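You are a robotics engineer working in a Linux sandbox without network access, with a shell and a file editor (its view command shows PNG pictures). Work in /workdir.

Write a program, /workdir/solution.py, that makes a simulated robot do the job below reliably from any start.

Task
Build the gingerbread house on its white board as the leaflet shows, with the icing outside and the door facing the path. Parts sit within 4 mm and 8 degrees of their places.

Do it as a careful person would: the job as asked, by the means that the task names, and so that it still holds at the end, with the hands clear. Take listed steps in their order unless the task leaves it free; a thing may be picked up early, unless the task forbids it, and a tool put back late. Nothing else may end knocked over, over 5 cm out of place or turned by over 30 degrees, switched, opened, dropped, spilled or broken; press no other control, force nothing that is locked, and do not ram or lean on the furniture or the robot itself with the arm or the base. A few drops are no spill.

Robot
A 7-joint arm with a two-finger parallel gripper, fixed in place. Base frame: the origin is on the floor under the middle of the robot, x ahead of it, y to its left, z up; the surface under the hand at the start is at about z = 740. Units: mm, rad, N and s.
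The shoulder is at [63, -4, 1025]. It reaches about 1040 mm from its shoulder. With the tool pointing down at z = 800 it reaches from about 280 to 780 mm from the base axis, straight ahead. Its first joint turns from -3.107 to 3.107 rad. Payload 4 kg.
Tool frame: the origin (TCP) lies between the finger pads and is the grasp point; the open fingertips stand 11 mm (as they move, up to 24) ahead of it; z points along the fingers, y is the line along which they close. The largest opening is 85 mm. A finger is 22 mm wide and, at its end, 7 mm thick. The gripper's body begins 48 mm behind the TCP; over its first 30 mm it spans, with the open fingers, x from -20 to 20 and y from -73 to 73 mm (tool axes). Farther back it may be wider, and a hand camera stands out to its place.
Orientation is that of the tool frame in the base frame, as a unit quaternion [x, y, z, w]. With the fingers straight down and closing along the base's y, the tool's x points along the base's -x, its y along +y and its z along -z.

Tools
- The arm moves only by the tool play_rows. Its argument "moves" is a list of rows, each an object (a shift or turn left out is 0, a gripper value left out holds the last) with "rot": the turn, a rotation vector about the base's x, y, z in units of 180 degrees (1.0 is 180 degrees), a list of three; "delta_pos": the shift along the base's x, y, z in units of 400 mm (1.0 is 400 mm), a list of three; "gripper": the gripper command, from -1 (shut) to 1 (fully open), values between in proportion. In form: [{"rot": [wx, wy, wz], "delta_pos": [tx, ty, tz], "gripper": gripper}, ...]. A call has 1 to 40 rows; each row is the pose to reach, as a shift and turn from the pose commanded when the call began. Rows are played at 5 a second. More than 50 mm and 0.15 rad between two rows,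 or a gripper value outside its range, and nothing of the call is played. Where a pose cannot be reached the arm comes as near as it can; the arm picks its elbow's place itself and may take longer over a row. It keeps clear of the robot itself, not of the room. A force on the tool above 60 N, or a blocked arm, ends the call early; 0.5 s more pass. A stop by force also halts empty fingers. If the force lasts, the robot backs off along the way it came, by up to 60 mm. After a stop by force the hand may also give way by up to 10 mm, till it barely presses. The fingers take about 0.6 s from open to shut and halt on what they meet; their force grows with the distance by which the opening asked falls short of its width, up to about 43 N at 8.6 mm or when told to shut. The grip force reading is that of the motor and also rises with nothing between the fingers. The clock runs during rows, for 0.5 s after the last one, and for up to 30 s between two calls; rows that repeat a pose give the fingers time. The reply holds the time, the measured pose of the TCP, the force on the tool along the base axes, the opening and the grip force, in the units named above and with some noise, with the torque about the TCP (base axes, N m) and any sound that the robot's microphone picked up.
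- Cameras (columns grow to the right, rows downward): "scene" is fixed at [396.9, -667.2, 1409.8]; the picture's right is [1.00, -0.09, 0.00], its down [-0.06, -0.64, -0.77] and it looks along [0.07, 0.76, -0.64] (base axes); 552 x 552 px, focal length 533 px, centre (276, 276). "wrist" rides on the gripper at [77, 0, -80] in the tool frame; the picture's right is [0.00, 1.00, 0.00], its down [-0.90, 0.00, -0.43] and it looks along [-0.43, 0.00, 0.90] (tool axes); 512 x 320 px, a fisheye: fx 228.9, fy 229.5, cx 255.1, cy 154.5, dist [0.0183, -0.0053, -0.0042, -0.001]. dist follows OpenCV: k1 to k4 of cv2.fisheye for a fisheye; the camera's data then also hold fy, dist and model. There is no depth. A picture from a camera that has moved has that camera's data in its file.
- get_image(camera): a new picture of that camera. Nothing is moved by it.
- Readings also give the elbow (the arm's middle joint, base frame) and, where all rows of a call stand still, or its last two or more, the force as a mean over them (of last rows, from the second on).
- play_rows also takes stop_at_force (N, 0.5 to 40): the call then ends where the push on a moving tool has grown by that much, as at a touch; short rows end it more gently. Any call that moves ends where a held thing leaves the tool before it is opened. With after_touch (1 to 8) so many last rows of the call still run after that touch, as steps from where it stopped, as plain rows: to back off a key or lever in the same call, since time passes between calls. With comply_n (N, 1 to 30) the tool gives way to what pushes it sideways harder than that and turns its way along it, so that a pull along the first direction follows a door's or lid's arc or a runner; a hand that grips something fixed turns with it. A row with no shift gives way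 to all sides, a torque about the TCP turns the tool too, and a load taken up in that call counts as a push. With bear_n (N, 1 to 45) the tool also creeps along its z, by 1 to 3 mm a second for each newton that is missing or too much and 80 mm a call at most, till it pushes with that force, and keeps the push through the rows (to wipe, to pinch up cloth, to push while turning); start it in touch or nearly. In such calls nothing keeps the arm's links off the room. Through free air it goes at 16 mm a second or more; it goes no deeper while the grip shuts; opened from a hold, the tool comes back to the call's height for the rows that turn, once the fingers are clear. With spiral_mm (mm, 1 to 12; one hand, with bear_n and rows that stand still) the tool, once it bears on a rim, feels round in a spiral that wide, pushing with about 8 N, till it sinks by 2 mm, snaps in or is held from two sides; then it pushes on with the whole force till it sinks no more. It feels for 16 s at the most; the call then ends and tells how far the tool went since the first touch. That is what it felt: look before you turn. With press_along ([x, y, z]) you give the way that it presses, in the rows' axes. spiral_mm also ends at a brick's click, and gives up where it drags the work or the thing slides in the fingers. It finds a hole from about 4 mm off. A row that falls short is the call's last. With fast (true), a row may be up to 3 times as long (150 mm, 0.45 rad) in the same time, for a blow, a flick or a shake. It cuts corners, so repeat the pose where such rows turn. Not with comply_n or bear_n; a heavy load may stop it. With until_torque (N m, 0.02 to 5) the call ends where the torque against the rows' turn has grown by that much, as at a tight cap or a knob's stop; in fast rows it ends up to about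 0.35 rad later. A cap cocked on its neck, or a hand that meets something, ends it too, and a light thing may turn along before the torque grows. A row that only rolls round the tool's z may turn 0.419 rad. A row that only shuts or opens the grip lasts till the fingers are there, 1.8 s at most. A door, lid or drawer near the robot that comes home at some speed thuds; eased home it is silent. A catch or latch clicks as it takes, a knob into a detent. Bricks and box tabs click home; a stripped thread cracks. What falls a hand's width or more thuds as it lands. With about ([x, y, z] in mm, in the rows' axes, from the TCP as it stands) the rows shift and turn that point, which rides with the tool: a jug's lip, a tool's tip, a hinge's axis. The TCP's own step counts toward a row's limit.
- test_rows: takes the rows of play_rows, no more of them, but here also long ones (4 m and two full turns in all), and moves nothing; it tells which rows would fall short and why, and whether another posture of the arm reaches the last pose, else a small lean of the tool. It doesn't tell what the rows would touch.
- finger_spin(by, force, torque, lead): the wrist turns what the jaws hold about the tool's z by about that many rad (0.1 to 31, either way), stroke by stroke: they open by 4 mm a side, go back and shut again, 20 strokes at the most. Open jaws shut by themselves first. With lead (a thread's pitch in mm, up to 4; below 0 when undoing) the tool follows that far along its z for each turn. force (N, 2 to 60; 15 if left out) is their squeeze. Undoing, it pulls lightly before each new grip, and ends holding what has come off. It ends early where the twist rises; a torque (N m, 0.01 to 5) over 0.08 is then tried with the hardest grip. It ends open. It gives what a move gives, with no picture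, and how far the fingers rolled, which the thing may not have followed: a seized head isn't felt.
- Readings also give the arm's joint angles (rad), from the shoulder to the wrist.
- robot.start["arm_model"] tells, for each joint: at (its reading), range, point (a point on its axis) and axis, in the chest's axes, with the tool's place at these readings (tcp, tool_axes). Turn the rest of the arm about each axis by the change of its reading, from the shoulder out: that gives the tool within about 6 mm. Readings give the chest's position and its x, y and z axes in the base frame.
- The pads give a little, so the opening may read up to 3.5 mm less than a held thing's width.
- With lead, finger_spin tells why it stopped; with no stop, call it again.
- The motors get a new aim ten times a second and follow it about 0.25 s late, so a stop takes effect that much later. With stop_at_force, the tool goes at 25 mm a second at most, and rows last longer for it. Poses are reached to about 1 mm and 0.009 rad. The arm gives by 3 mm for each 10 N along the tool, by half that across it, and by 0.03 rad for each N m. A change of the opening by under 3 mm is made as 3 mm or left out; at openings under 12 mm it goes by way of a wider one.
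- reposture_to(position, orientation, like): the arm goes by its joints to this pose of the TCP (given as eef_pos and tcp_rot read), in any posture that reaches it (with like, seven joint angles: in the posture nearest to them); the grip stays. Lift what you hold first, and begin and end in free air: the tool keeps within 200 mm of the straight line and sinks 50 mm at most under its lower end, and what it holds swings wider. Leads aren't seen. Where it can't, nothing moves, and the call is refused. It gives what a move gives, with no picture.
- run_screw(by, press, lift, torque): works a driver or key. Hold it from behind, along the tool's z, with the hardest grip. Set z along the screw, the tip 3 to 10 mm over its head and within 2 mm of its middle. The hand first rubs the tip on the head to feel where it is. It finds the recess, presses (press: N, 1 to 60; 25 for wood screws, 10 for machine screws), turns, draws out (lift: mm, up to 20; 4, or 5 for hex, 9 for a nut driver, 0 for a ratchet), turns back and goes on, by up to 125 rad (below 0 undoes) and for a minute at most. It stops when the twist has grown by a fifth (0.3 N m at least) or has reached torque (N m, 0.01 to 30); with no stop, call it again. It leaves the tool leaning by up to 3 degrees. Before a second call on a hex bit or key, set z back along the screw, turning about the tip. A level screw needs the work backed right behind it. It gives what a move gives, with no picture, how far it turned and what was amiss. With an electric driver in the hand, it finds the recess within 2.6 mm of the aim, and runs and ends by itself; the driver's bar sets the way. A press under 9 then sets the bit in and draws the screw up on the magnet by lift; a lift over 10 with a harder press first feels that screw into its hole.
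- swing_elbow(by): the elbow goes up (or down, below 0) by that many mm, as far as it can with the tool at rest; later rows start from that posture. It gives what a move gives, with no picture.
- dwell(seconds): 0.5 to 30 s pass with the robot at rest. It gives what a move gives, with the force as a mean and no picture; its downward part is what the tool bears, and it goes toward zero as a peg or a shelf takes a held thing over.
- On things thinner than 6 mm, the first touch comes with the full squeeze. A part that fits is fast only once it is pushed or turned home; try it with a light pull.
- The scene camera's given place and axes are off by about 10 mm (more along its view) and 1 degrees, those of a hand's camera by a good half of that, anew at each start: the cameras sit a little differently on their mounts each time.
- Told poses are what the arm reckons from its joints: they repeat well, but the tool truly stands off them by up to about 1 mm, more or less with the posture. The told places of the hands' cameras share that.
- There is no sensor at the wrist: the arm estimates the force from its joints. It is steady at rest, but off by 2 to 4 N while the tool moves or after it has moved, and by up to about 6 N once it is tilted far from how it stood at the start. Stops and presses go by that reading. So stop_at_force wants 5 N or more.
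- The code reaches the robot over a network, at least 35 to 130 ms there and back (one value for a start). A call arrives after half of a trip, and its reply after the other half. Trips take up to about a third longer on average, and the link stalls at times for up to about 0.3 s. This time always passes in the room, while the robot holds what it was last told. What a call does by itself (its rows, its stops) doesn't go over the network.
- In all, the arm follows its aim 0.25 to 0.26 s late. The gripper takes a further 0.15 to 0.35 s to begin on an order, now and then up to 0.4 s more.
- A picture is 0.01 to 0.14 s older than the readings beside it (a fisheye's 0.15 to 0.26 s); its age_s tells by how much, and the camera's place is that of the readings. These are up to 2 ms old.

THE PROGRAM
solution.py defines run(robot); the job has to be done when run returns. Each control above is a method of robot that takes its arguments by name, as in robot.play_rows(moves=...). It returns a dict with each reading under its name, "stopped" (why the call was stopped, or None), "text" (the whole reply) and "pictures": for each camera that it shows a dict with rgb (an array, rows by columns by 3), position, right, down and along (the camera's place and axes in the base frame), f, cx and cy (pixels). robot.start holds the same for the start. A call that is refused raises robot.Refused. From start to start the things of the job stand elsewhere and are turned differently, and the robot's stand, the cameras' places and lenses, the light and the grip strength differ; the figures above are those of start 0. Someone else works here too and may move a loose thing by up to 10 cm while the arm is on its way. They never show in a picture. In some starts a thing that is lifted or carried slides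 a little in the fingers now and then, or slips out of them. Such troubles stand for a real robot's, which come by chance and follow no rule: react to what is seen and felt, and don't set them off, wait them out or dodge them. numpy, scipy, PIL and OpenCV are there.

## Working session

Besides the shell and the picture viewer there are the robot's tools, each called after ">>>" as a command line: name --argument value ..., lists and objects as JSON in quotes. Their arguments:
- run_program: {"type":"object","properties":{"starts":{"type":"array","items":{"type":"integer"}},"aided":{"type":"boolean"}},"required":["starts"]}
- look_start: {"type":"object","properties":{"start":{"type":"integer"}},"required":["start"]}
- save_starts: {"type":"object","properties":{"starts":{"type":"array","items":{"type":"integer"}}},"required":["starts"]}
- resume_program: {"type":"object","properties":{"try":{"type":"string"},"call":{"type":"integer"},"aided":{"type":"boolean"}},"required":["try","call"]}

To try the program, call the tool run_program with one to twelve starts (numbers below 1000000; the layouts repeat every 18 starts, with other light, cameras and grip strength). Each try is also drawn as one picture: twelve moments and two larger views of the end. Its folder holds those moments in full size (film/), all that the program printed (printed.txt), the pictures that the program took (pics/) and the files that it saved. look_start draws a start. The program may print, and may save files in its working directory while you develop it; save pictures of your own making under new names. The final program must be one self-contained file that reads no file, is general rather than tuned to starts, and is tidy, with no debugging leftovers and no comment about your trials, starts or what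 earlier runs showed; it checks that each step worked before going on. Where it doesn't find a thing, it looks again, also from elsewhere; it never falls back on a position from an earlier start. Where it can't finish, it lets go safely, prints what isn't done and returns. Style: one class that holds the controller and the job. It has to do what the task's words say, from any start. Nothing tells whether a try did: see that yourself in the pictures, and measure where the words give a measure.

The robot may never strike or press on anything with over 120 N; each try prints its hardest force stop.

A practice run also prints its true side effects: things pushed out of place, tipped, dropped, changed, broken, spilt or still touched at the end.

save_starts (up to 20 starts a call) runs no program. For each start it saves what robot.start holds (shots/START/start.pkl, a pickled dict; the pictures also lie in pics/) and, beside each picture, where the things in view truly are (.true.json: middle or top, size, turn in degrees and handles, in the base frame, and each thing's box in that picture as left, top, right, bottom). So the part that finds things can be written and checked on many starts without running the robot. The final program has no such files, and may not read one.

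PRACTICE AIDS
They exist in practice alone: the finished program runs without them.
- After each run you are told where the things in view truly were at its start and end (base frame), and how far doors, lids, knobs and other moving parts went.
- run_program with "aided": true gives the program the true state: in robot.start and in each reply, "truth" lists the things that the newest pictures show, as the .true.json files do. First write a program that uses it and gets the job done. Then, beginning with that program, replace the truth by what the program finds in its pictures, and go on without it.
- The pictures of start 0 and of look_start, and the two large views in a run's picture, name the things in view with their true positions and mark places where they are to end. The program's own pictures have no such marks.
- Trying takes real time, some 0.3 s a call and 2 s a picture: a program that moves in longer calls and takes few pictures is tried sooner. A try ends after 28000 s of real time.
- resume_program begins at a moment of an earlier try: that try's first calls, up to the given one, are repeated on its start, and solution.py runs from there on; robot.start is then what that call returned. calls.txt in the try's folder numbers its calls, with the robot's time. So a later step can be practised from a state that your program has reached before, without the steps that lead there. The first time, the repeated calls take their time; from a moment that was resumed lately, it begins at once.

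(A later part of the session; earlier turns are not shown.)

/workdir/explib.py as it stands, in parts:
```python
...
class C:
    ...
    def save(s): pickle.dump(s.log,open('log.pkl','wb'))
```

>>> run_program --starts '[62,63,64,65,66,67,68,69,70,71,72,73]'

```text
start 62: the program ran to its end; ended at 679 s after 402 calls; force stops 0; side effects: none; picture: runs/033_start62/film.png
truly, at the start (base frame, mm): slotted house board middle [617.0, 65.0, 750.0], turned 82.0 degrees; gingerbread window gable middle [727.0, 317.0, 807.0], turned -101.0 degrees; gingerbread door gable middle [668.0, 328.0, 807.0], turned -101.0 degrees; gingerbread wall middle [609.0, 340.0, 783.0], turned -101.0 degrees; gingerbread roof middle [679.0, -262.0, 768.0], turned -82.0 degrees; gingerbread fir tree middle [499.0, 404.0, 784.0], turned -101.0 degrees; peppermint stick middle [755.0, -191.0, 781.0], turned -82.0 degrees; gingerbread wall middle [550.0, 351.0, 783.0], turned -101.0 degrees; gingerbread roof middle [535.0, -261.0, 768.0], turned -28.0 degrees; gingerbread fir tree middle [484.0, 321.0, 784.0], turned -101.0 degrees; peppermint stick middle [771.0, -310.0, 781.0], turned -82.0 degrees; gingerbread chimney middle [775.0, -76.0, 767.0], turned 118.0 degrees; roof rack middle [639.0, -268.0, 748.0], turned -82.0 degrees
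truly, at the end (base frame, mm): slotted house board middle [617.0, 65.0, 750.0], turned 82.0 degrees; gingerbread window gable middle [546.0, 75.0, 811.0], turned -99.0 degrees; gingerbread door gable middle [652.0, 59.0, 811.0], turned 81.0 degrees; gingerbread roof middle [605.0, 109.0, 851.0], turned 171.0 degrees; gingerbread fir tree middle [686.0, 154.0, 788.0], turned 82.0 degrees; peppermint stick middle [691.0, 17.0, 785.0], turned 142.0 degrees; gingerbread wall middle [606.0, 119.0, 787.0], turned 171.0 degrees; gingerbread roof middle [593.0, 26.0, 851.0], turned -9.0 degrees; gingerbread fir tree middle [657.0, -42.0, 788.0], turned 82.0 degrees; peppermint stick middle [701.0, 88.0, 785.0], turned 142.0 degrees; gingerbread chimney middle [599.0, 67.0, 882.0], turned 81.0 degrees; leaflet middle [957.0, 73.0, 873.0], turned -86.0 degrees; roof rack middle [639.0, -268.0, 748.0], turned -82.0 degrees; wall rack middle [609.0, 340.0, 748.0], turned -101.0 degrees
The house is built.

start 63: the program ran to its end; ended at 575 s after 375 calls; force stops 0; side effects: none; picture: runs/033_start63/film.png
truly, at the start (base frame, mm): slotted house board middle [659.0, 48.0, 750.0], turned -13.0 degrees; gingerbread window gable middle [731.0, 280.0, 807.0], turned -90.0 degrees; gingerbread door gable middle [671.0, 280.0, 807.0], turned -90.0 degrees; gingerbread wall middle [611.0, 280.0, 783.0], turned -90.0 degrees; gingerbread roof middle [653.0, -213.0, 768.0], turned -93.0 degrees; gingerbread fir tree middle [491.0, 323.0, 784.0], turned -90.0 degrees; peppermint stick middle [741.0, -157.0, 781.0], turned -93.0 degrees; gingerbread wall middle [551.0, 281.0, 783.0], turned -90.0 degrees; gingerbread roof middle [510.0, -240.0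, 768.0], turned 86.0 degrees; gingerbread fir tree middle [491.0, 239.0, 784.0], turned -90.0 degrees; peppermint stick middle [735.0, -277.0, 781.0], turned -93.0 degrees; gingerbread chimney middle [885.0, -223.0, 767.0], turned -138.0 degrees; wall rack middle [611.0, 280.0, 748.0], turned -90.0 degrees
truly, at the end (base frame, mm): slotted house board middle [659.0, 48.0, 750.0], turned -13.0 degrees; gingerbread window gable middle [675.0, 118.0, 811.0], turned 167.0 degrees; gingerbread door gable middle [652.0, 14.0, 811.0], turned -13.0 degrees; gingerbread roof middle [623.0, 75.0, 851.0], turned -103.0 degrees; gingerbread fir tree middle [744.0, -27.0, 788.0], turned -13.0 degrees; peppermint stick middle [677.0, -38.0, 785.0], turned -43.0 degrees; gingerbread wall middle [613.0, 77.0, 787.0], turned -103.0 degrees; gingerbread roof middle [705.0, 57.0, 851.0], turned 77.0 degrees; gingerbread fir tree middle [551.0, 16.0, 788.0], turned -13.0 degrees; peppermint stick middle [607.0, -22.0, 785.0], turned -12.0 degrees; gingerbread chimney middle [664.0, 65.0, 882.0], turned -13.0 degrees; wall rack middle [611.0, 280.0, 748.0], turned -90.0 degrees; leaflet middle [956.0, 96.0, 873.0], turned -89.0 degrees; roof rack middle [614.0, -211.0, 748.0], turned -93.0 degrees
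The house is built.

start 64: the program ran to its end; ended at 582 s after 369 calls; force stops 0; side effects: none; picture: runs/033_start64/film.png
truly, at the start (base frame, mm): slotted house board middle [534.0, 77.0, 750.0], turned -5.0 degrees; gingerbread window gable middle [674.0, 384.0, 807.0], turned -101.0 degrees; gingerbread door gable middle [615.0, 396.0, 807.0], turned -101.0 degrees; gingerbread wall middle [556.0, 407.0, 783.0], turned -101.0 degrees; gingerbread roof middle [594.0, -193.0, 768.0], turned -91.0 degrees; gingerbread fir tree middle [447.0, 472.0, 784.0], turned -101.0 degrees; peppermint stick middle [680.0, -134.0, 781.0], turned -91.0 degrees; gingerbread wall middle [498.0, 419.0, 783.0], turned -101.0 degrees; gingerbread roof middle [444.0, -196.0, 768.0], turned -26.0 degrees; gingerbread fir tree middle [430.0, 390.0, 784.0], turned -101.0 degrees; peppermint stick middle [678.0, -254.0, 781.0], turned -91.0 degrees; gingerbread chimney middle [749.0, -77.0, 767.0], turned -95.0 degrees; wall rack middle [556.0, 407.0, 748.0], turned -101.0 degrees
truly, at the end (base frame, mm): slotted house board middle [534.0, 77.0, 750.0], turned -5.0 degrees; gingerbread window gable middle [540.0, 148.0, 811.0], turned 175.0 degrees; gingerbread door gable middle [531.0, 42.0, 811.0], turned -5.0 degrees; gingerbread wall middle [484.0, 100.0, 787.0], turned -94.0 degrees; gingerbread roof middle [494.0, 99.0, 851.0], turned -95.0 degrees; gingerbread fir tree middle [629.0, 14.0, 788.0], turned -4.0 degrees; peppermint stick middle [563.0, -5.0, 785.0], turned -65.0 degrees; gingerbread roof middle [578.0, 91.0, 851.0], turned 85.0 degrees; gingerbread fir tree middle [431.0, 31.0, 788.0], turned -5.0 degrees; peppermint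 stick middle [491.0, 0.0, 785.0], turned -64.0 degrees; gingerbread chimney middle [536.0, 95.0, 882.0], turned -5.0 degrees; roof rack middle [554.0, -192.0, 748.0], turned -91.0 degrees
The house is built.

start 65: the program ran to its end; ended at 555 s after 352 calls; force stops 0; side effects: none; picture: runs/033_start65/film.png
truly, at the start (base frame, mm): slotted house board middle [509.0, 105.0, 750.0], turned 105.0 degrees; gingerbread window gable middle [633.0, 403.0, 807.0], turned -95.0 degrees; gingerbread door gable middle [573.0, 408.0, 807.0], turned -95.0 degrees; gingerbread wall middle [513.0, 413.0, 783.0], turned -95.0 degrees; gingerbread roof middle [523.0, -257.0, 768.0], turned -81.0 degrees; gingerbread fir tree middle [398.0, 466.0, 784.0], turned -95.0 degrees; peppermint stick middle [612.0, -122.0, 781.0], turned -83.0 degrees; gingerbread wall middle [454.0, 419.0, 783.0], turned -95.0 degrees; gingerbread roof middle [391.0, -254.0, 768.0], turned -55.0 degrees; gingerbread fir tree middle [390.0, 382.0, 784.0], turned -95.0 degrees; peppermint stick middle [628.0, -241.0, 781.0], turned -83.0 degrees; gingerbread chimney middle [702.0, -145.0, 767.0], turned 5.0 degrees; wall rack middle [513.0, 413.0, 748.0], turned -95.0 degrees
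truly, at the end (base frame, mm): slotted house board middle [509.0, 105.0, 750.0], turned 105.0 degrees; gingerbread window gable middle [440.0, 86.0, 811.0], turned -75.0 degrees; gingerbread door gable middle [543.0, 114.0, 811.0], turned 105.0 degrees; gingerbread wall middle [505.0, 50.0, 787.0], turned 15.0 degrees; gingerbread roof middle [481.0, 141.0, 851.0], turned -165.0 degrees; gingerbread fir tree middle [536.0, 215.0, 788.0], turned 105.0 degrees; peppermint stick middle [577.0, 160.0, 785.0], turned -45.0 degrees; gingerbread roof middle [503.0, 59.0, 851.0], turned 15.0 degrees; gingerbread fir tree middle [588.0, 23.0, 788.0], turned 105.0 degrees; peppermint stick middle [595.0, 90.0, 785.0], turned -45.0 degrees; gingerbread chimney middle [492.0, 100.0, 882.0], turned 105.0 degrees; leaflet middle [829.0, 201.0, 873.0], turned -95.0 degrees; wall rack middle [513.0, 413.0, 748.0], turned -95.0 degrees; roof rack middle [496.0, -197.0, 748.0], turned -83.0 degrees
The house is built.

start 66: the program ran to its end; ended at 592 s after 376 calls; force stops 0; side effects: none; picture: runs/033_start66/film.png
truly, at the start (base frame, mm): slotted house board middle [682.0, 125.0, 750.0], turned 166.0 degrees; gingerbread window gable middle [703.0, 445.0, 807.0], turned -84.0 degrees; gingerbread door gable middle [644.0, 438.0, 807.0], turned -84.0 degrees; gingerbread wall middle [584.0, 432.0, 783.0], turned -84.0 degrees; gingerbread roof middle [663.0, -124.0, 768.0], turned -87.0 degrees; gingerbread fir tree middle [460.0, 460.0, 784.0], turned -84.0 degrees; peppermint stick middle [745.0, -60.0, 781.0], turned -87.0 degrees; gingerbread wall middle [524.0, 425.0, 783.0], turned -84.0 degrees; gingerbread roof middle [538.0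, -131.0, 768.0], turned -87.0 degrees; gingerbread fir tree middle [469.0, 377.0, 784.0], turned -84.0 degrees; peppermint stick middle [751.0, -180.0, 781.0], turned -87.0 degrees; gingerbread chimney middle [832.0, -93.0, 767.0], turned 15.0 degrees; wall rack middle [584.0, 432.0, 748.0], turned -84.0 degrees
truly, at the end (base frame, mm): slotted house board middle [682.0, 125.0, 750.0], turned 166.0 degrees; gingerbread window gable middle [666.0, 55.0, 811.0], turned -14.0 degrees; gingerbread door gable middle [691.0, 159.0, 811.0], turned 166.0 degrees; gingerbread roof middle [637.0, 117.0, 851.0], turned -104.0 degrees; gingerbread fir tree middle [791.0, 154.0, 788.0], turned 166.0 degrees; peppermint stick middle [736.0, 194.0, 785.0], turned -73.0 degrees; gingerbread wall middle [627.0, 119.0, 787.0], turned -104.0 degrees; gingerbread roof middle [719.0, 97.0, 851.0], turned 76.0 degrees; gingerbread fir tree middle [599.0, 202.0, 788.0], turned 166.0 degrees; peppermint stick middle [666.0, 211.0, 785.0], turned -133.0 degrees; gingerbread chimney middle [678.0, 107.0, 882.0], turned -14.0 degrees; wall rack middle [551.0, 415.0, 748.0], turned -102.0 degrees; leaflet middle [949.0, 190.0, 873.0], turned -91.0 degrees
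The house is built.

start 67: the program ran to its end; ended at 518 s after 351 calls; force stops 0; side effects: none; picture: runs/033_start67/film.png
truly, at the start (base frame, mm): slotted house board middle [586.0, 123.0, 750.0], turned -9.0 degrees; gingerbread window gable middle [594.0, 368.0, 807.0], turned -88.0 degrees; gingerbread door gable middle [534.0, 366.0, 807.0], turned -88.0 degrees; gingerbread wall middle [474.0, 364.0, 783.0], turned -88.0 degrees; gingerbread roof middle [561.0, -144.0, 768.0], turned -98.0 degrees; gingerbread fir tree middle [353.0, 402.0, 784.0], turned -88.0 degrees; peppermint stick middle [653.0, -95.0, 781.0], turned -98.0 degrees; gingerbread wall middle [414.0, 362.0, 783.0], turned -88.0 degrees; gingerbread roof middle [420.0, -112.0, 768.0], turned 6.0 degrees; gingerbread fir tree middle [356.0, 318.0, 784.0], turned -88.0 degrees; peppermint stick middle [637.0, -214.0, 781.0], turned -98.0 degrees; gingerbread chimney middle [766.0, -171.0, 767.0], turned 125.0 degrees; roof rack middle [521.0, -139.0, 748.0], turned -98.0 degrees; leaflet middle [854.0, 109.0, 873.0], turned -92.0 degrees
truly, at the end (base frame, mm): slotted house board middle [586.0, 123.0, 750.0], turned -9.0 degrees; gingerbread window gable middle [597.0, 193.0, 811.0], turned 171.0 degrees; gingerbread door gable middle [581.0, 88.0, 811.0], turned -9.0 degrees; gingerbread wall middle [640.0, 133.0, 787.0], turned 81.0 degrees; gingerbread roof middle [547.0, 147.0, 851.0], turned -99.0 degrees; gingerbread fir tree middle [479.0, 84.0, 788.0], turned -9.0 degrees; peppermint stick middle [608.0, 38.0, 785.0], turned -100.0 degrees; gingerbread wall middle [538.0, 149.0, 787.0], turned -99.0 degrees; gingerbread roof middle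 [631.0, 135.0, 851.0], turned 81.0 degrees; gingerbread fir tree middle [675.0, 53.0, 788.0], turned -9.0 degrees; peppermint stick middle [537.0, 50.0, 785.0], turned -69.0 degrees; gingerbread chimney middle [589.0, 141.0, 882.0], turned 171.0 degrees; roof rack middle [521.0, -139.0, 748.0], turned -98.0 degrees; leaflet middle [854.0, 109.0, 873.0], turned -92.0 degrees
The house is built.

start 68: the program ran to its end; ended at 609 s after 357 calls; force stops 0; side effects: none; picture: runs/033_start68/film.png
truly, at the start (base frame, mm): slotted house board middle [532.0, -1.0, 750.0], turned 87.0 degrees; gingerbread window gable middle [658.0, 320.0, 807.0], turned -78.0 degrees; gingerbread door gable middle [599.0, 307.0, 807.0], turned -78.0 degrees; gingerbread wall middle [540.0, 294.0, 783.0], turned -78.0 degrees; gingerbread roof middle [581.0, -307.0, 768.0], turned -78.0 degrees; gingerbread fir tree middle [414.0, 309.0, 784.0], turned -78.0 degrees; peppermint stick middle [651.0, -231.0, 781.0], turned -78.0 degrees; gingerbread wall middle [482.0, 281.0, 783.0], turned -78.0 degrees; gingerbread roof middle [443.0, -339.0, 768.0], turned -166.0 degrees; gingerbread fir tree middle [432.0, 227.0, 784.0], turned -78.0 degrees; peppermint stick middle [677.0, -348.0, 781.0], turned -78.0 degrees; gingerbread chimney middle [693.0, -148.0, 767.0], turned -53.0 degrees; wall rack middle [540.0, 294.0, 748.0], turned -78.0 degrees
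truly, at the end (base frame, mm): slotted house board middle [532.0, -1.0, 750.0], turned 87.0 degrees; gingerbread window gable middle [461.0, 1.0, 811.0], turned -93.0 degrees; gingerbread door gable middle [568.0, -3.0, 811.0], turned 87.0 degrees; gingerbread wall middle [513.0, -52.0, 787.0], turned -3.0 degrees; gingerbread roof middle [513.0, -43.0, 851.0], turned -3.0 degrees; gingerbread fir tree middle [593.0, 95.0, 788.0], turned 87.0 degrees; peppermint stick middle [611.0, -41.0, 785.0], turned -62.0 degrees; gingerbread roof middle [517.0, 41.0, 851.0], turned 177.0 degrees; gingerbread fir tree middle [583.0, -103.0, 788.0], turned 87.0 degrees; peppermint stick middle [614.0, 30.0, 785.0], turned 87.0 degrees; gingerbread chimney middle [515.0, -1.0, 882.0], turned -93.0 degrees; leaflet middle [867.0, -15.0, 873.0], turned -98.0 degrees; roof rack middle [542.0, -316.0, 748.0], turned -78.0 degrees; wall rack middle [540.0, 294.0, 748.0], turned -78.0 degrees
The house is built.

start 69: the program ran to its end; ended at 615 s after 360 calls; force stops 0; side effects: none; picture: runs/033_start69/film.png
truly, at the start (base frame, mm): slotted house board middle [654.0, -10.0, 750.0], turned -3.0 degrees; gingerbread window gable middle [714.0, 239.0, 807.0], turned -117.0 degrees; gingerbread door gable middle [661.0, 266.0, 807.0], turned -117.0 degrees; gingerbread wall middle [607.0, 292.0, 783.0], turned -117.0 degrees; gingerbread roof middle [655.0, -230.0, 768.0], turned -91.0 degrees; gingerbread fir tree middle [519.0, 384.0, 784.0], turned -117.0 degrees; peppermint stick middle [741.0, -172.0, 781.0], turned -91.0 degrees; gingerbread wall middle [553.0, 319.0, 783.0], turned -117.0 degrees; gingerbread roof middle [498.0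, -293.0, 768.0], turned 55.0 degrees; gingerbread fir tree middle [481.0, 309.0, 784.0], turned -117.0 degrees; peppermint stick middle [738.0, -292.0, 781.0], turned -91.0 degrees; gingerbread chimney middle [833.0, -188.0, 767.0], turned 59.0 degrees; wall rack middle [607.0, 292.0, 748.0], turned -117.0 degrees; roof rack middle [615.0, -229.0, 748.0], turned -91.0 degrees; leaflet middle [950.0, 70.0, 873.0], turned -90.0 degrees
truly, at the end (base frame, mm): slotted house board middle [654.0, -10.0, 750.0], turned -3.0 degrees; gingerbread window gable middle [658.0, 62.0, 811.0], turned 177.0 degrees; gingerbread door gable middle [652.0, -45.0, 811.0], turned -4.0 degrees; gingerbread wall middle [604.0, 12.0, 787.0], turned -93.0 degrees; gingerbread roof middle [613.0, 11.0, 851.0], turned -93.0 degrees; gingerbread fir tree middle [750.0, -70.0, 788.0], turned -3.0 degrees; peppermint stick middle [686.0, -92.0, 785.0], turned -33.0 degrees; gingerbread roof middle [697.0, 6.0, 851.0], turned 87.0 degrees; gingerbread fir tree middle [552.0, -58.0, 788.0], turned -3.0 degrees; peppermint stick middle [614.0, -88.0, 785.0], turned 27.0 degrees; gingerbread chimney middle [655.0, 9.0, 882.0], turned -3.0 degrees; roof rack middle [615.0, -229.0, 748.0], turned -91.0 degrees; leaflet middle [950.0, 70.0, 873.0], turned -90.0 degrees; wall rack middle [607.0, 292.0, 748.0], turned -117.0 degrees
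The house is built.

start 70: the program ran to its end; ended at 413 s after 219 calls; force stops 0; side effects: none; picture: runs/033_start70/film.png
truly, at the start (base frame, mm): slotted house board middle [636.0, -6.0, 750.0], turned -165.0 degrees; gingerbread window gable middle [732.0, 344.0, 807.0], turned -80.0 degrees; gingerbread door gable middle [672.0, 334.0, 807.0], turned -80.0 degrees; gingerbread wall middle [613.0, 324.0, 783.0], turned -80.0 degrees; gingerbread roof middle [648.0, -261.0, 768.0], turned -79.0 degrees; gingerbread fir tree middle [488.0, 345.0, 784.0], turned -80.0 degrees; peppermint stick middle [721.0, -186.0, 781.0], turned -79.0 degrees; gingerbread wall middle [554.0, 314.0, 783.0], turned -80.0 degrees; gingerbread roof middle [526.0, -369.0, 768.0], turned -31.0 degrees; gingerbread fir tree middle [502.0, 262.0, 784.0], turned -80.0 degrees; peppermint stick middle [743.0, -304.0, 781.0], turned -79.0 degrees; gingerbread chimney middle [822.0, -210.0, 767.0], turned 117.0 degrees; roof rack middle [609.0, -269.0, 748.0], turned -79.0 degrees
truly, at the end (base frame, mm): slotted house board middle [636.0, -6.0, 750.0], turned -165.0 degrees; gingerbread window gable middle [655.0, -75.0, 811.0], turned 15.0 degrees; gingerbread door gable middle [627.0, 29.0, 811.0], turned -165.0 degrees; gingerbread wall middle [591.0, -37.0, 787.0], turned -75.0 degrees; gingerbread roof middle [600.0, -34.0, 851.0], turned -75.0 degrees; gingerbread fir tree middle [457.0, 346.0, 784.0], turned -89.0 degrees; peppermint stick middle [721.0, -186.0, 781.0], turned -79.0 degrees; gingerbread wall middle [690.0, -9.0, 787.0], turned 105.0 degrees; gingerbread roof middle [784.0, 4.0, 753.0], turned 101.0 degrees; gingerbread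 fir tree middle [460.0, 262.0, 784.0], turned -88.0 degrees; peppermint stick middle [743.0, -304.0, 781.0], turned -79.0 degrees; gingerbread chimney middle [822.0, -210.0, 767.0], turned 117.0 degrees; roof rack middle [609.0, -269.0, 748.0], turned -79.0 degrees; leaflet middle [954.0, 41.0, 873.0], turned -92.0 degrees
Stopped: the arm can't take the roof to its place.
Not done: tree, tree, roof, chimney, stick, stick.

start 71: the program ran to its end; ended at 553 s after 359 calls; force stops 0; side effects: none; picture: runs/033_start71/film.png
truly, at the start (base frame, mm): slotted house board middle [602.0, 110.0, 750.0], turned -107.0 degrees; gingerbread window gable middle [740.0, 375.0, 807.0], turned -90.0 degrees; gingerbread door gable middle [680.0, 375.0, 807.0], turned -90.0 degrees; gingerbread wall middle [620.0, 375.0, 783.0], turned -90.0 degrees; gingerbread roof middle [616.0, -282.0, 766.0], turned 76.0 degrees; gingerbread fir tree middle [500.0, 417.0, 784.0], turned -90.0 degrees; peppermint stick middle [705.0, -124.0, 781.0], turned -91.0 degrees; gingerbread wall middle [560.0, 375.0, 783.0], turned -90.0 degrees; gingerbread roof middle [463.0, -252.0, 768.0], turned -152.0 degrees; gingerbread fir tree middle [500.0, 333.0, 784.0], turned -90.0 degrees; peppermint stick middle [702.0, -244.0, 781.0], turned -91.0 degrees; gingerbread chimney middle [789.0, -42.0, 767.0], turned 155.0 degrees; roof rack middle [579.0, -180.0, 748.0], turned -91.0 degrees
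truly, at the end (base frame, mm): slotted house board middle [602.0, 110.0, 750.0], turned -107.0 degrees; gingerbread window gable middle [671.0, 89.0, 811.0], turned 73.0 degrees; gingerbread door gable middle [569.0, 120.0, 811.0], turned -107.0 degrees; gingerbread wall middle [635.0, 154.0, 787.0], turned 163.0 degrees; gingerbread roof middle [632.0, 145.0, 851.0], turned 163.0 degrees; gingerbread fir tree middle [521.0, 31.0, 788.0], turned -107.0 degrees; peppermint stick middle [537.0, 168.0, 785.0], turned -47.0 degrees; gingerbread roof middle [608.0, 64.0, 851.0], turned -17.0 degrees; gingerbread fir tree middle [579.0, 221.0, 788.0], turned -107.0 degrees; peppermint stick middle [515.0, 99.0, 785.0], turned -48.0 degrees; gingerbread chimney middle [620.0, 105.0, 882.0], turned -107.0 degrees; wall rack middle [582.0, 376.0, 748.0], turned -108.0 degrees
The house is built.

start 72: the program ran to its end; ended at 593 s after 350 calls; force stops 0; side effects: none; picture: runs/033_start72/film.png
truly, at the start (base frame, mm): slotted house board middle [532.0, 155.0, 750.0], turned 55.0 degrees; gingerbread window gable middle [602.0, 445.0, 807.0], turned -86.0 degrees; gingerbread door gable middle [542.0, 442.0, 807.0], turned -86.0 degrees; gingerbread wall middle [482.0, 438.0, 783.0], turned -86.0 degrees; gingerbread roof middle [564.0, -139.0, 768.0], turned -77.0 degrees; gingerbread fir tree middle [360.0, 472.0, 784.0], turned -86.0 degrees; peppermint stick middle [634.0, -62.0, 781.0], turned -77.0 degrees; gingerbread wall middle [422.0, 434.0, 783.0], turned -86.0 degrees; gingerbread roof middle [426.0, -261.0, 768.0], turned -138.0 degrees; gingerbread fir tree middle [365.0, 388.0, 784.0], turned -86.0 degrees;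 peppermint stick middle [661.0, -179.0, 781.0], turned -77.0 degrees; gingerbread chimney middle [749.0, -99.0, 767.0], turned -90.0 degrees; wall rack middle [482.0, 438.0, 748.0], turned -86.0 degrees
truly, at the end (base frame, mm): slotted house board middle [532.0, 155.0, 750.0], turned 55.0 degrees; gingerbread window gable middle [473.0, 195.0, 811.0], turned -125.0 degrees; gingerbread door gable middle [561.0, 134.0, 811.0], turned 55.0 degrees; gingerbread wall middle [488.0, 123.0, 787.0], turned -35.0 degrees; gingerbread roof middle [541.0, 199.0, 851.0], turned 145.0 degrees; gingerbread fir tree middle [520.0, 42.0, 788.0], turned 56.0 degrees; peppermint stick middle [577.0, 79.0, 785.0], turned -64.0 degrees; gingerbread roof middle [493.0, 130.0, 851.0], turned -35.0 degrees; gingerbread fir tree middle [634.0, 204.0, 788.0], turned 55.0 degrees; peppermint stick middle [618.0, 138.0, 785.0], turned -35.0 degrees; gingerbread chimney middle [517.0, 165.0, 882.0], turned -125.0 degrees; leaflet middle [843.0, 197.0, 873.0], turned -80.0 degrees; roof rack middle [525.0, -148.0, 748.0], turned -77.0 degrees; wall rack middle [482.0, 438.0, 748.0], turned -86.0 degrees
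The house is built.

start 73: the program ran to its end; ended at 657 s after 392 calls; force stops 0; side effects: none; picture: runs/033_start73/film.png
truly, at the start (base frame, mm): slotted house board middle [508.0, 170.0, 750.0], turned 103.0 degrees; gingerbread window gable middle [663.0, 454.0, 807.0], turned -84.0 degrees; gingerbread door gable middle [603.0, 448.0, 807.0], turned -84.0 degrees; gingerbread wall middle [544.0, 441.0, 783.0], turned -84.0 degrees; gingerbread roof middle [584.0, -200.0, 768.0], turned 86.0 degrees; gingerbread fir tree middle [420.0, 471.0, 784.0], turned -84.0 degrees; peppermint stick middle [669.0, -60.0, 781.0], turned -87.0 degrees; gingerbread wall middle [484.0, 435.0, 783.0], turned -84.0 degrees; gingerbread roof middle [439.0, -169.0, 768.0], turned -165.0 degrees; gingerbread fir tree middle [429.0, 387.0, 784.0], turned -84.0 degrees; peppermint stick middle [675.0, -180.0, 781.0], turned -87.0 degrees; gingerbread chimney middle [815.0, -86.0, 767.0], turned -42.0 degrees; wall rack middle [544.0, 441.0, 748.0], turned -84.0 degrees
truly, at the end (base frame, mm): slotted house board middle [508.0, 170.0, 750.0], turned 103.0 degrees; gingerbread window gable middle [439.0, 154.0, 811.0], turned -77.0 degrees; gingerbread door gable middle [542.0, 178.0, 811.0], turned 103.0 degrees; gingerbread wall middle [502.0, 116.0, 787.0], turned 13.0 degrees; gingerbread roof middle [500.0, 125.0, 851.0], turned 13.0 degrees; gingerbread fir tree middle [539.0, 279.0, 788.0], turned 103.0 degrees; peppermint stick middle [594.0, 153.0, 785.0], turned -68.0 degrees; gingerbread roof middle [480.0, 207.0, 851.0], turned -167.0 degrees; gingerbread fir tree middle [584.0, 86.0, 788.0], turned 103.0 degrees; peppermint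 stick middle [578.0, 224.0, 785.0], turned -47.0 degrees; gingerbread chimney middle [490.0, 166.0, 882.0], turned -77.0 degrees; leaflet middle [891.0, 215.0, 873.0], turned -86.0 degrees; wall rack middle [544.0, 441.0, 748.0], turned -84.0 degrees; roof rack middle [547.0, -127.0, 748.0], turned -87.0 degrees
The house is built.
```

View /workdir/runs/033_start70/film.png

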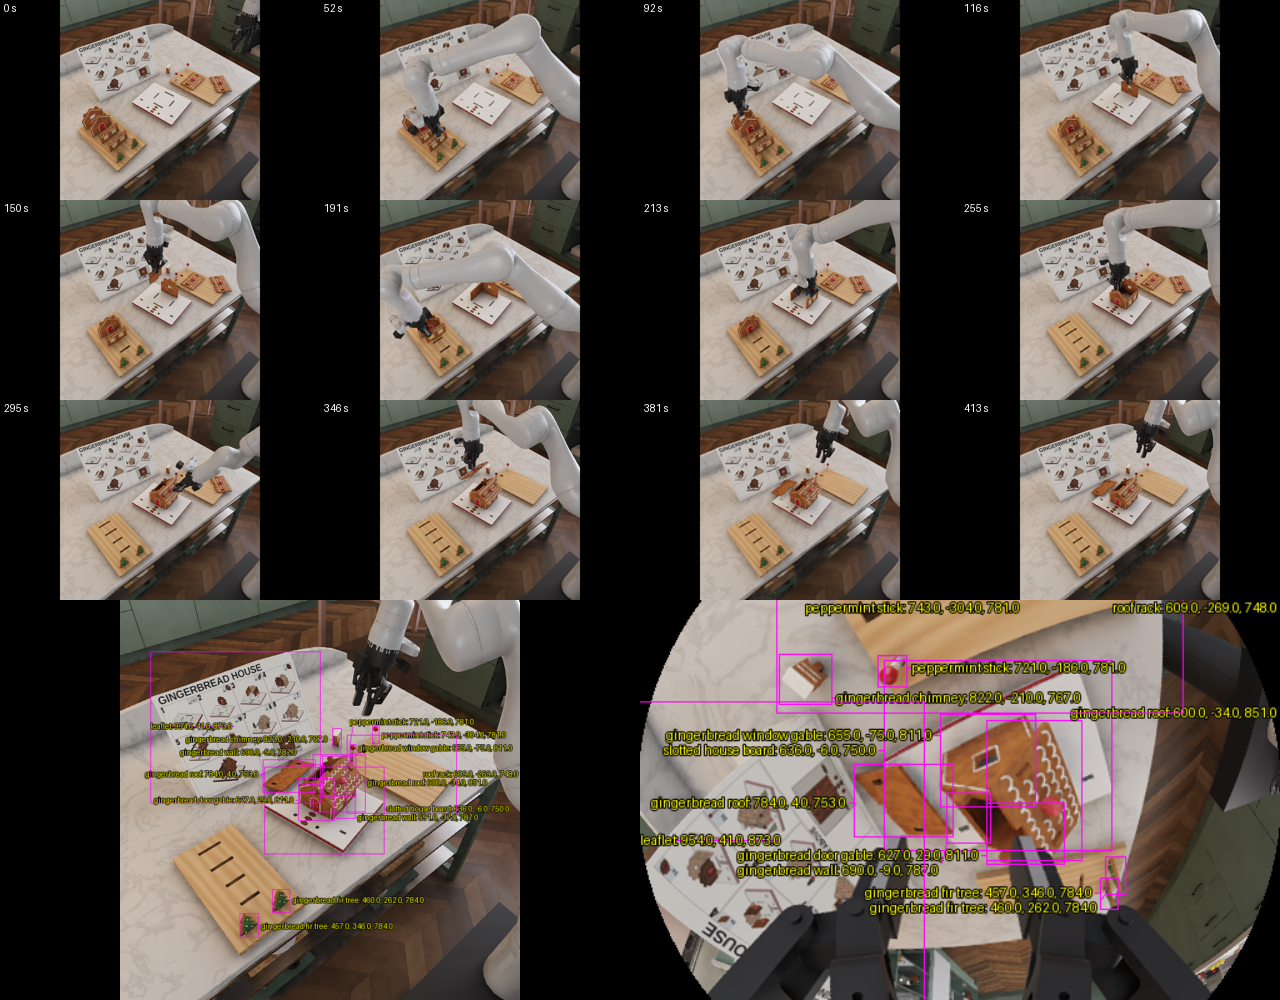

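```bash
cd /workdir && ls runs/033_start70 runs/033_start70/film && ls runs/033_start70/pics | tail -40 && tail -60 runs/033_start70/calls.txt | cut -c1-220; grep -l "truly" -r runs/033_start70 | head
```

```text
runs/033_start70:
calls.txt
film
film.png
pics
printed.txt
solution.py

runs/033_start70/film:
00_0s.png
01_52s.png
02_92s.png
03_116s.png
04_150s.png
05_191s.png
06_213s.png
07_255s.png
08_295s.png
09_346s.png
10_381s.png
11_413s.png
191_scene.json
191_scene.png
196_wrist.json
196_wrist.png
197_scene.json
197_scene.png
204_wrist.json
204_wrist.png
206_wrist.json
206_wrist.png
208_wrist.json
208_wrist.png
211_wrist.json
211_wrist.png
215_wrist.json
215_wrist.png
217_wrist.json
217_wrist.png
218_scene.json
218_scene.png
221_wrist.json
221_wrist.png
222_scene.json
222_scene.png
224_wrist.json
224_wrist.png
225_scene.json
225_scene.png
230_wrist.json
230_wrist.png
233_wrist.json
233_wrist.png
234_scene.json
234_scene.png
236_wrist.json
236_wrist.png
240_wrist.json
240_wrist.png
241_scene.json
241_scene.png
160 273.3 s get_image
161 273.4 s get_image
162 278.8 s play_rows
163 278.9 s get_image
164 279.2 s get_image
165 281.8 s play_rows
166 281.9 s get_image
167 282.2 s get_image
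168 283.7 s play_rows
169 285.7 s play_rows
170 285.8 s get_image
171 286.1 s get_image
172 287.6 s play_rows
173 290.6 s play_rows
174 292.8 s play_rows
175 294.4 s play_rows
176 294.5 s get_image
177 294.9 s get_image
178 298.0 s play_rows
179 303.0 s play_rows
180 306.2 s reposture_to
181 315.0 s play_rows
182 321.2 s play_rows
183 321.3 s get_image
184 323.5 s play_rows
185 323.6 s get_image
186 325.4 s play_rows
187 325.5 s get_image
188 326.5 s play_rows
189 328.8 s play_rows
190 328.9 s get_image
191 331.1 s play_rows
192 332.9 s play_rows
193 333.0 s get_image
194 334.7 s play_rows
195 334.8 s get_image
196 334.9 s get_image
197 344.5 s play_rows
198 345.8 s play_rows
199 345.9 s get_image
200 346.3 s get_image
201 348.7 s play_rows
202 348.8 s get_image
203 349.2 s get_image
204 350.7 s play_rows
205 352.6 s play_rows
206 354.0 s play_rows
207 355.7 s play_rows
208 355.8 s get_image
209 358.1 s play_rows
210 360.6 s play_rows
211 360.7 s get_image
212 361.4 s get_image
213 366.1 s play_rows
214 366.2 s get_image
215 375.0 s play_rows
216 380.8 s play_rows
217 380.9 s get_image
218 381.4 s get_image
219 413.4 s play_rows
```

```bash
cd /workdir && ls runs/033_start70/pics/*.png | tail -18 && python - <<'EOF'
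from PIL import Image
import glob
fs=sorted(glob.glob('runs/033_start70/pics/*_wrist.png'))[-9:]
im=Image.new('RGB',(512*3,320*3))
for i,f in enumerate(fs): im.paste(Image.open(f),((i%3)*512,(i//3)*320))
im.save('v/a.png'); print(fs)
EOF
```

```text
runs/033_start70/pics/197_scene.png
runs/033_start70/pics/204_wrist.png
runs/033_start70/pics/206_wrist.png
runs/033_start70/pics/208_wrist.png
runs/033_start70/pics/211_wrist.png
runs/033_start70/pics/215_wrist.png
runs/033_start70/pics/217_wrist.png
runs/033_start70/pics/218_scene.png
runs/033_start70/pics/221_wrist.png
runs/033_start70/pics/222_scene.png
runs/033_start70/pics/224_wrist.png
runs/033_start70/pics/225_scene.png
runs/033_start70/pics/230_wrist.png
runs/033_start70/pics/233_wrist.png
runs/033_start70/pics/234_scene.png
runs/033_start70/pics/236_wrist.png
runs/033_start70/pics/240_wrist.png
runs/033_start70/pics/241_scene.png
['runs/033_start70/pics/211_wrist.png', 'runs/033_start70/pics/215_wrist.png', 'runs/033_start70/pics/217_wrist.png', 'runs/033_start70/pics/221_wrist.png', 'runs/033_start70/pics/224_wrist.png', 'runs/033_start70/pics/230_wrist.png', 'runs/033_start70/pics/233_wrist.png', 'runs/033_start70/pics/236_wrist.png', 'runs/033_start70/pics/240_wrist.png']
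```

View /workdir/v/a.png

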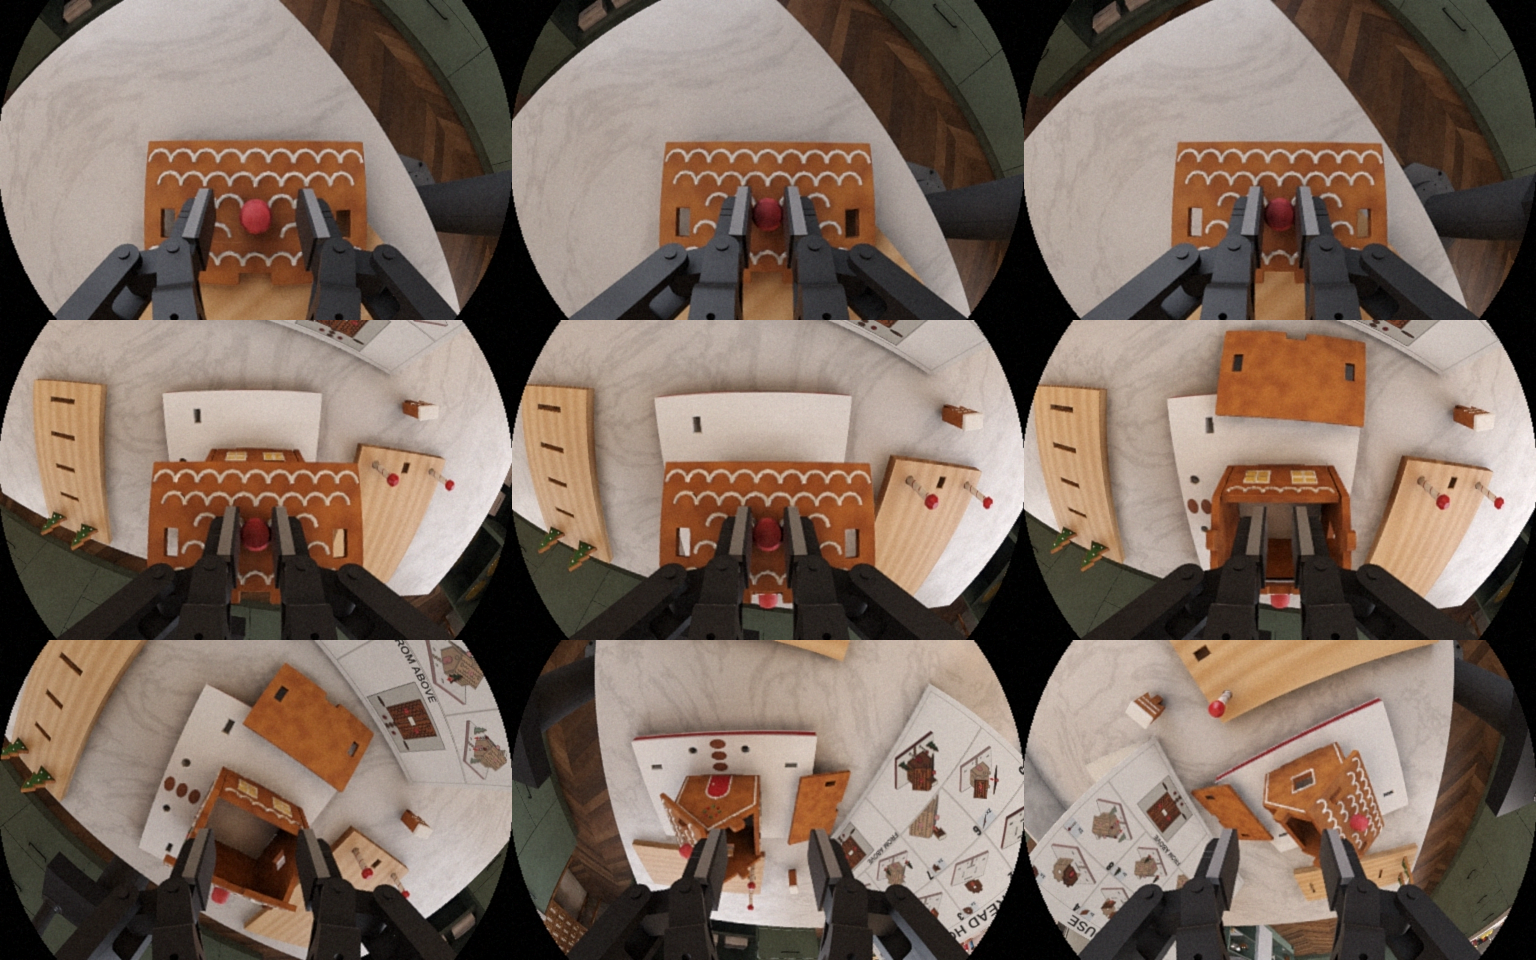

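```bash
cd /workdir && for f in runs/0{2,3}*/dev.txt; do n=$(grep -c "dropped" $f); s=$(grep -c SABOTAGE $f); if [ $n -gt 0 ] && [ $s -eq 0 ]; then echo "== $f"; grep -n -B4 "dropped" $f | grep -v "track\|TRUTH\|choose\|side" | cut -c1-170; fi; done | head -150
```

```text
== runs/021_start18/dev.txt
38-   TEXT 25 stopped in row 6: the held thing left the tool; the commanded pose is now the measured one
39-   short stopped in row 6: the held thing left the tool; the commanded pose is now the measured one [-0.8 -1.6  0.8] [-237.6  -139.04  -26.16   -5.37   -1.02   36.74]
40-#10 c26 t=74 approach wrist real=95 q=[ 0.7  1.   0.5  0.4 -0.5  1.7  1.1]
42:   dropped window gable
--
263-   short stopped in row 6: the held thing left the tool; the commanded pose is now the measured one [ 0.2 -0.3 -0.6] [ 0.12  0.21 -0.47 -0.13  0.06 -0.1 ]
264-   gripped roof 14.10 1.20 [ 0.71 -0.24 -1.87  0.13 -0.06  0.1 ]
265-#65 c179 t=349 grip wrist real=405 q=[ 0.3  1.3  1.3  1.1 -0.9  1.6 -2.1]
267:   dropped roof
== runs/021_start25/dev.txt
174-   TEXT 119 stopped in row 5: the held thing left the tool; the commanded pose is now the measured one
175-   short stopped in row 5: the held thing left the tool; the commanded pose is now the measured one [ 0.9 -2.4  0.3] [ 0.09 -0.11  0.67  0.06 -0.05  0.04]
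176-#45 c120 t=218 take wrist real=280 q=[-0.3  0.6 -0.1  1.8  0.2  0.9  0.5]
178:   dropped roof
--
198-   TEXT 136 stopped in row 9: the held thing left the tool; the commanded pose is now the measured one
199-   short stopped in row 9: the held thing left the tool; the commanded pose is now the measured one [ 0.1 -2.   2. ] [  50.44 -165.06  -82.88   -4.2    28.52    5.53]
200-#52 c137 t=242 approach wrist real=304 q=[ 0.1  0.4 -0.1  1.8  0.4  1.   0. ]
202:   dropped roof
--
274-   TEXT 191 stopped in row 6: the held thing left the tool; the commanded pose is now the measured one
275-   short stopped in row 6: the held thing left the tool; the commanded pose is now the measured one [ 1.3 -2.6  0. ] [ -92.77  121.77  -53.01   -2.14  -16.46 -110.95]
276-#73 c192 t=326 approach wrist real=390 q=[ 0.   0.9  0.4  1.  -0.1  1.6 -2.4]
278:   dropped roof
== runs/021_start27/dev.txt
225-   TEXT 160 stopped in row 6: the held thing left the tool; the commanded pose is now the measured one
226-   short stopped in row 6: the held thing left the tool; the commanded pose is now the measured one [-0.3 -0.5 -1.2] [-0.62  0.3   0.28 -0.15 -0.63  0.37]
227-#59 c161 t=307 approach wrist real=369 q=[-1.3  0.8 -0.7  1.9 -0.6  0.4  1.9]
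229:   dropped roof
== runs/022_start23/dev.txt
256-   TEXT 197 stopped in row 7: the held thing left the tool; the commanded pose is now the measured one
257-   short stopped in row 7: the held thing left the tool; the commanded pose is now the measured one [ 0.8 -1.1  1.4] [ 0.03  0.17 -0.36  0.14  0.39  0.43]
258-#89 c198 t=337 approach wrist real=398 q=[ 0.4  1.   0.3  0.6 -0.3  1.5  0.4]
260:   dropped roof
== runs/022_start26/dev.txt
267-   TEXT 202 stopped in row 5: the held thing left the tool; the commanded pose is now the measured one
268-   short stopped in row 5: the held thing left the tool; the commanded pose is now the measured one [ 0.7 -1.1  1.2] [-200.04   83.21  -79.45   -6.51    0.46   36.64]
269-#94 c203 t=323 approach wrist real=390 q=[-0.   1.1  0.   0.3  0.1  1.6 -1. ]
271:   dropped chimney
== runs/022_start27/dev.txt
212-   TEXT 155 stopped in row 6: the held thing left the tool; the commanded pose is now the measured one
213-   short stopped in row 6: the held thing left the tool; the commanded pose is now the measured one [-1.   0.2 -0.5] [ -96.87 -263.98  -92.65    2.89   37.07    7.18]
214-#73 c156 t=255 approach wrist real=338 q=[-0.4  0.8 -0.2  1.   0.3  1.3  0. ]
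216:   dropped roof
== runs/022_start31/dev.txt
335-   TEXT 219 stopped in row 4: the held thing left the tool; the commanded pose is now the measured one
336-   short stopped in row 4: the held thing left the tool; the commanded pose is now the measured one [ 0.  -0.7  1.1] [ -87.62 -289.86  -70.87   -1.14   39.25    1.41]
337-#107 c220 t=342 approach wrist real=469 q=[ 0.1  0.7  0.6  1.5 -0.4  1.1  0.5]
339:   dropped roof
== runs/023_start26/dev.txt
15-   TEXT 201 stopped in row 5: the held thing left the tool; the commanded pose is now the measured one
16-   short stopped in row 5: the held thing left the tool; the commanded pose is now the measured one [ 0.2 -0.1 -0.2] [-198.     85.3   -79.36   -6.83    0.35   36.44]
17-#6 c202 t=322 approach wrist real=16 q=[-0.   1.1  0.   0.3  0.1  1.6 -1. ]
19:   dropped chimney
== runs/026_start38/dev.txt
240-   TEXT 183 stopped in row 5: the held thing left the tool; the commanded pose is now the measured one
241-   short stopped in row 5: the held thing left the tool; the commanded pose is now the measured one [ 0.  -0.4  0.7] [ 0.23  0.38  0.3   0.04 -0.13  0.08]
242-#83 c184 t=319 take wrist real=368 q=[-0.1  0.5  0.5  2.1 -0.4  0.6  0.7]
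244:   dropped roof
== runs/026_start40/dev.txt
227-   TEXT 173 stopped in row 10: the held thing left the tool; the commanded pose is now the measured one
228-   short stopped in row 10: the held thing left the tool; the commanded pose is now the measured one [ 0.6 -0.1 -0.7] [-134.62 -237.77  -90.19  -17.98   30.78   78.38
229-#80 c174 t=294 approach wrist real=334 q=[-0.   0.8  0.4  1.  -0.1  1.4 -0. ]
231:   dropped roof
== runs/026_start45/dev.txt
417-   TEXT 304 stopped in row 21: the held thing left the tool; the commanded pose is now the measured one
418-   short stopped in row 21: the held thing left the tool; the commanded pose is now the measured one [2.6 0.1 0.6] [-0.07  0.17 -0.12 -0.34  0.05  0.13]
419-#140 c305 t=503 approach wrist real=592 q=[-0.3  0.6 -0.2  1.2 -0.   1.4  1.4]
421:   dropped stick
== runs/026_start48/dev.txt
260-   TEXT 195 stopped in row 14: the held thing left the tool; the commanded pose is now the measured one
261-   short stopped in row 14: the held thing left the tool; the commanded pose is now the measured one [-0.2 -0.8  2.1] [-120.48  -19.13 -100.09   24.14  -18.42  -81.34
262-#88 c196 t=332 approach wrist real=386 q=[ 0.3  1.2  1.2  0.8 -0.6  1.9 -1.6]
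264:   dropped roof
== runs/032_start50/dev.txt
113-   TEXT 85 stopped in row 4: the held thing left the tool; the commanded pose is now the measured one
114-   short stopped in row 4: the held thing left the tool; the commanded pose is now the measured one [ 1.2 -0.3 -1.1] [297.76  64.17 -71.15 -13.24   0.3  -72.88]
115-#39 c86 t=152 approach wrist real=200 q=[ 0.3  0.6 -0.1  1.3 -0.1  1.2 -1.7]
117:   dropped wall
== runs/032_start51/dev.txt
187-   short stopped in row 6: the held thing left the tool; the commanded pose is now the measured one [-2.4 -0.5  0. ] [ 0.02  0.14 -0.71 -0.26  0.11  0.22]
188-   gripped roof 10.90 0.00 [-0.95 -0.21 -1.79  0.26 -0.11 -0.22]
189-#67 c150 t=276 grip wrist real=323 q=[-0.4  1.2 -0.5  0.9  0.8  1.4  0.9]
191:   dropped roof
== runs/032_start59/dev.txt
266-   TEXT 201 stopped in row 11: the held thing left the tool; the commanded pose is now the measured one
267-   short stopped in row 11: the held thing left the tool; the commanded pose is now the measured one [ 0.3  1.1 -4.4] [-189.67   21.48 -123.96   22.77   -2.83  -93.38
268-#90 c202 t=338 approach wrist real=411 q=[ 0.3  1.   0.9  0.9 -0.3  1.8 -1.6]
270:   dropped roof
== runs/032_start60/dev.txt
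72-   TEXT 56 stopped in row 4: the held thing left the tool; the commanded pose is now the measured one
73-   short stopped in row 4: the held thing left the tool; the commanded pose is now the measured one [-1.5  1.2 -0.7] [-302.89  -65.41  -16.91    0.31   -0.41   -7.95]
74-#25 c57 t=119 approach wrist real=150 q=[ 1.   0.6  0.5  1.4 -0.3  1.2  1.3]
76:   dropped wall
```

```bash
cd /workdir && for f in runs/0*/dev.txt; do s=$(grep -c SABOTAGE $f); grep -H "tumbled roof" $f | sed "s/^/sab=$s /" | cut -c1-130; done; echo; grep -H "Stopped\|Traceback" runs/0{2,3}*/dev.txt | cut -c1-150; ls -d runs/0* | cut -c6-8 | uniq -c | tr '\n' ' '
```

```text
sab=0 runs/026_start38/dev.txt:   tumbled roof [ 376.41 -165.32  756.46   -0.52    0.04 -102.72] [1.8 1.8 1.8 1.8]
sab=0 runs/026_start40/dev.txt:   tumbled roof [ 603.5  -171.48  755.45   -0.7     0.06 -105.28] [1.73 1.73 1.73]
sab=0 runs/026_start48/dev.txt:   tumbled roof [558.69 -93.87 758.3   -0.45  -0.21 -66.76] [1.8 1.8 1.8 1.8 1.8]
sab=0 runs/032_start51/dev.txt:   tumbled roof [ 652.69 -233.2   757.22   -0.47    0.03  -91.36] [1.82 1.82 1.82 1.82 1.82]
sab=0 runs/032_start59/dev.txt:   tumbled roof [ 549.17 -114.48  755.8    -0.18    0.02  -48.6 ] [1.85 1.85 1.85 1.85]

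runs/021_start27/dev.txt:Stopped: the chimney doesn't get to its place.
runs/022_start23/dev.txt:Stopped: the roof is nowhere to be seen.
runs/022_start26/dev.txt:Stopped: the chimney doesn't get to its place.
runs/024_start1/dev.txt:Stopped: the arm can't take the tree to its place
runs/024_start2/dev.txt:Stopped: the arm can't take the tree to its place
runs/024_start2/dev.txt:Stopped: the arm can't take the stick to its place
runs/024_start3/dev.txt:Stopped: the arm can't take the tree to its place
runs/024_start4/dev.txt:Stopped: the arm can't take the tree to its place
runs/024_start4/dev.txt:Stopped: the arm can't take the stick to its place
runs/025_start3/dev.txt:Stopped: the wall has fallen and is nowhere to be seen
runs/025_start4/dev.txt:Stopped: the board is nowhere to be seen
runs/026_start45/dev.txt:Stopped: the stick has fallen and is nowhere to be seen.
      1 002       1 003       1 004       1 005       1 006       1 007       1 008       1 009       1 010       2 011       1 012       1 013       1 014       1 015       1 016       8 017       1 018       4 019       1 020      12 021      12 022       1 023       4 024       4 025      12 026       1 027       1 028       1 029       1 030       1 031      12 032      12 033 
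```

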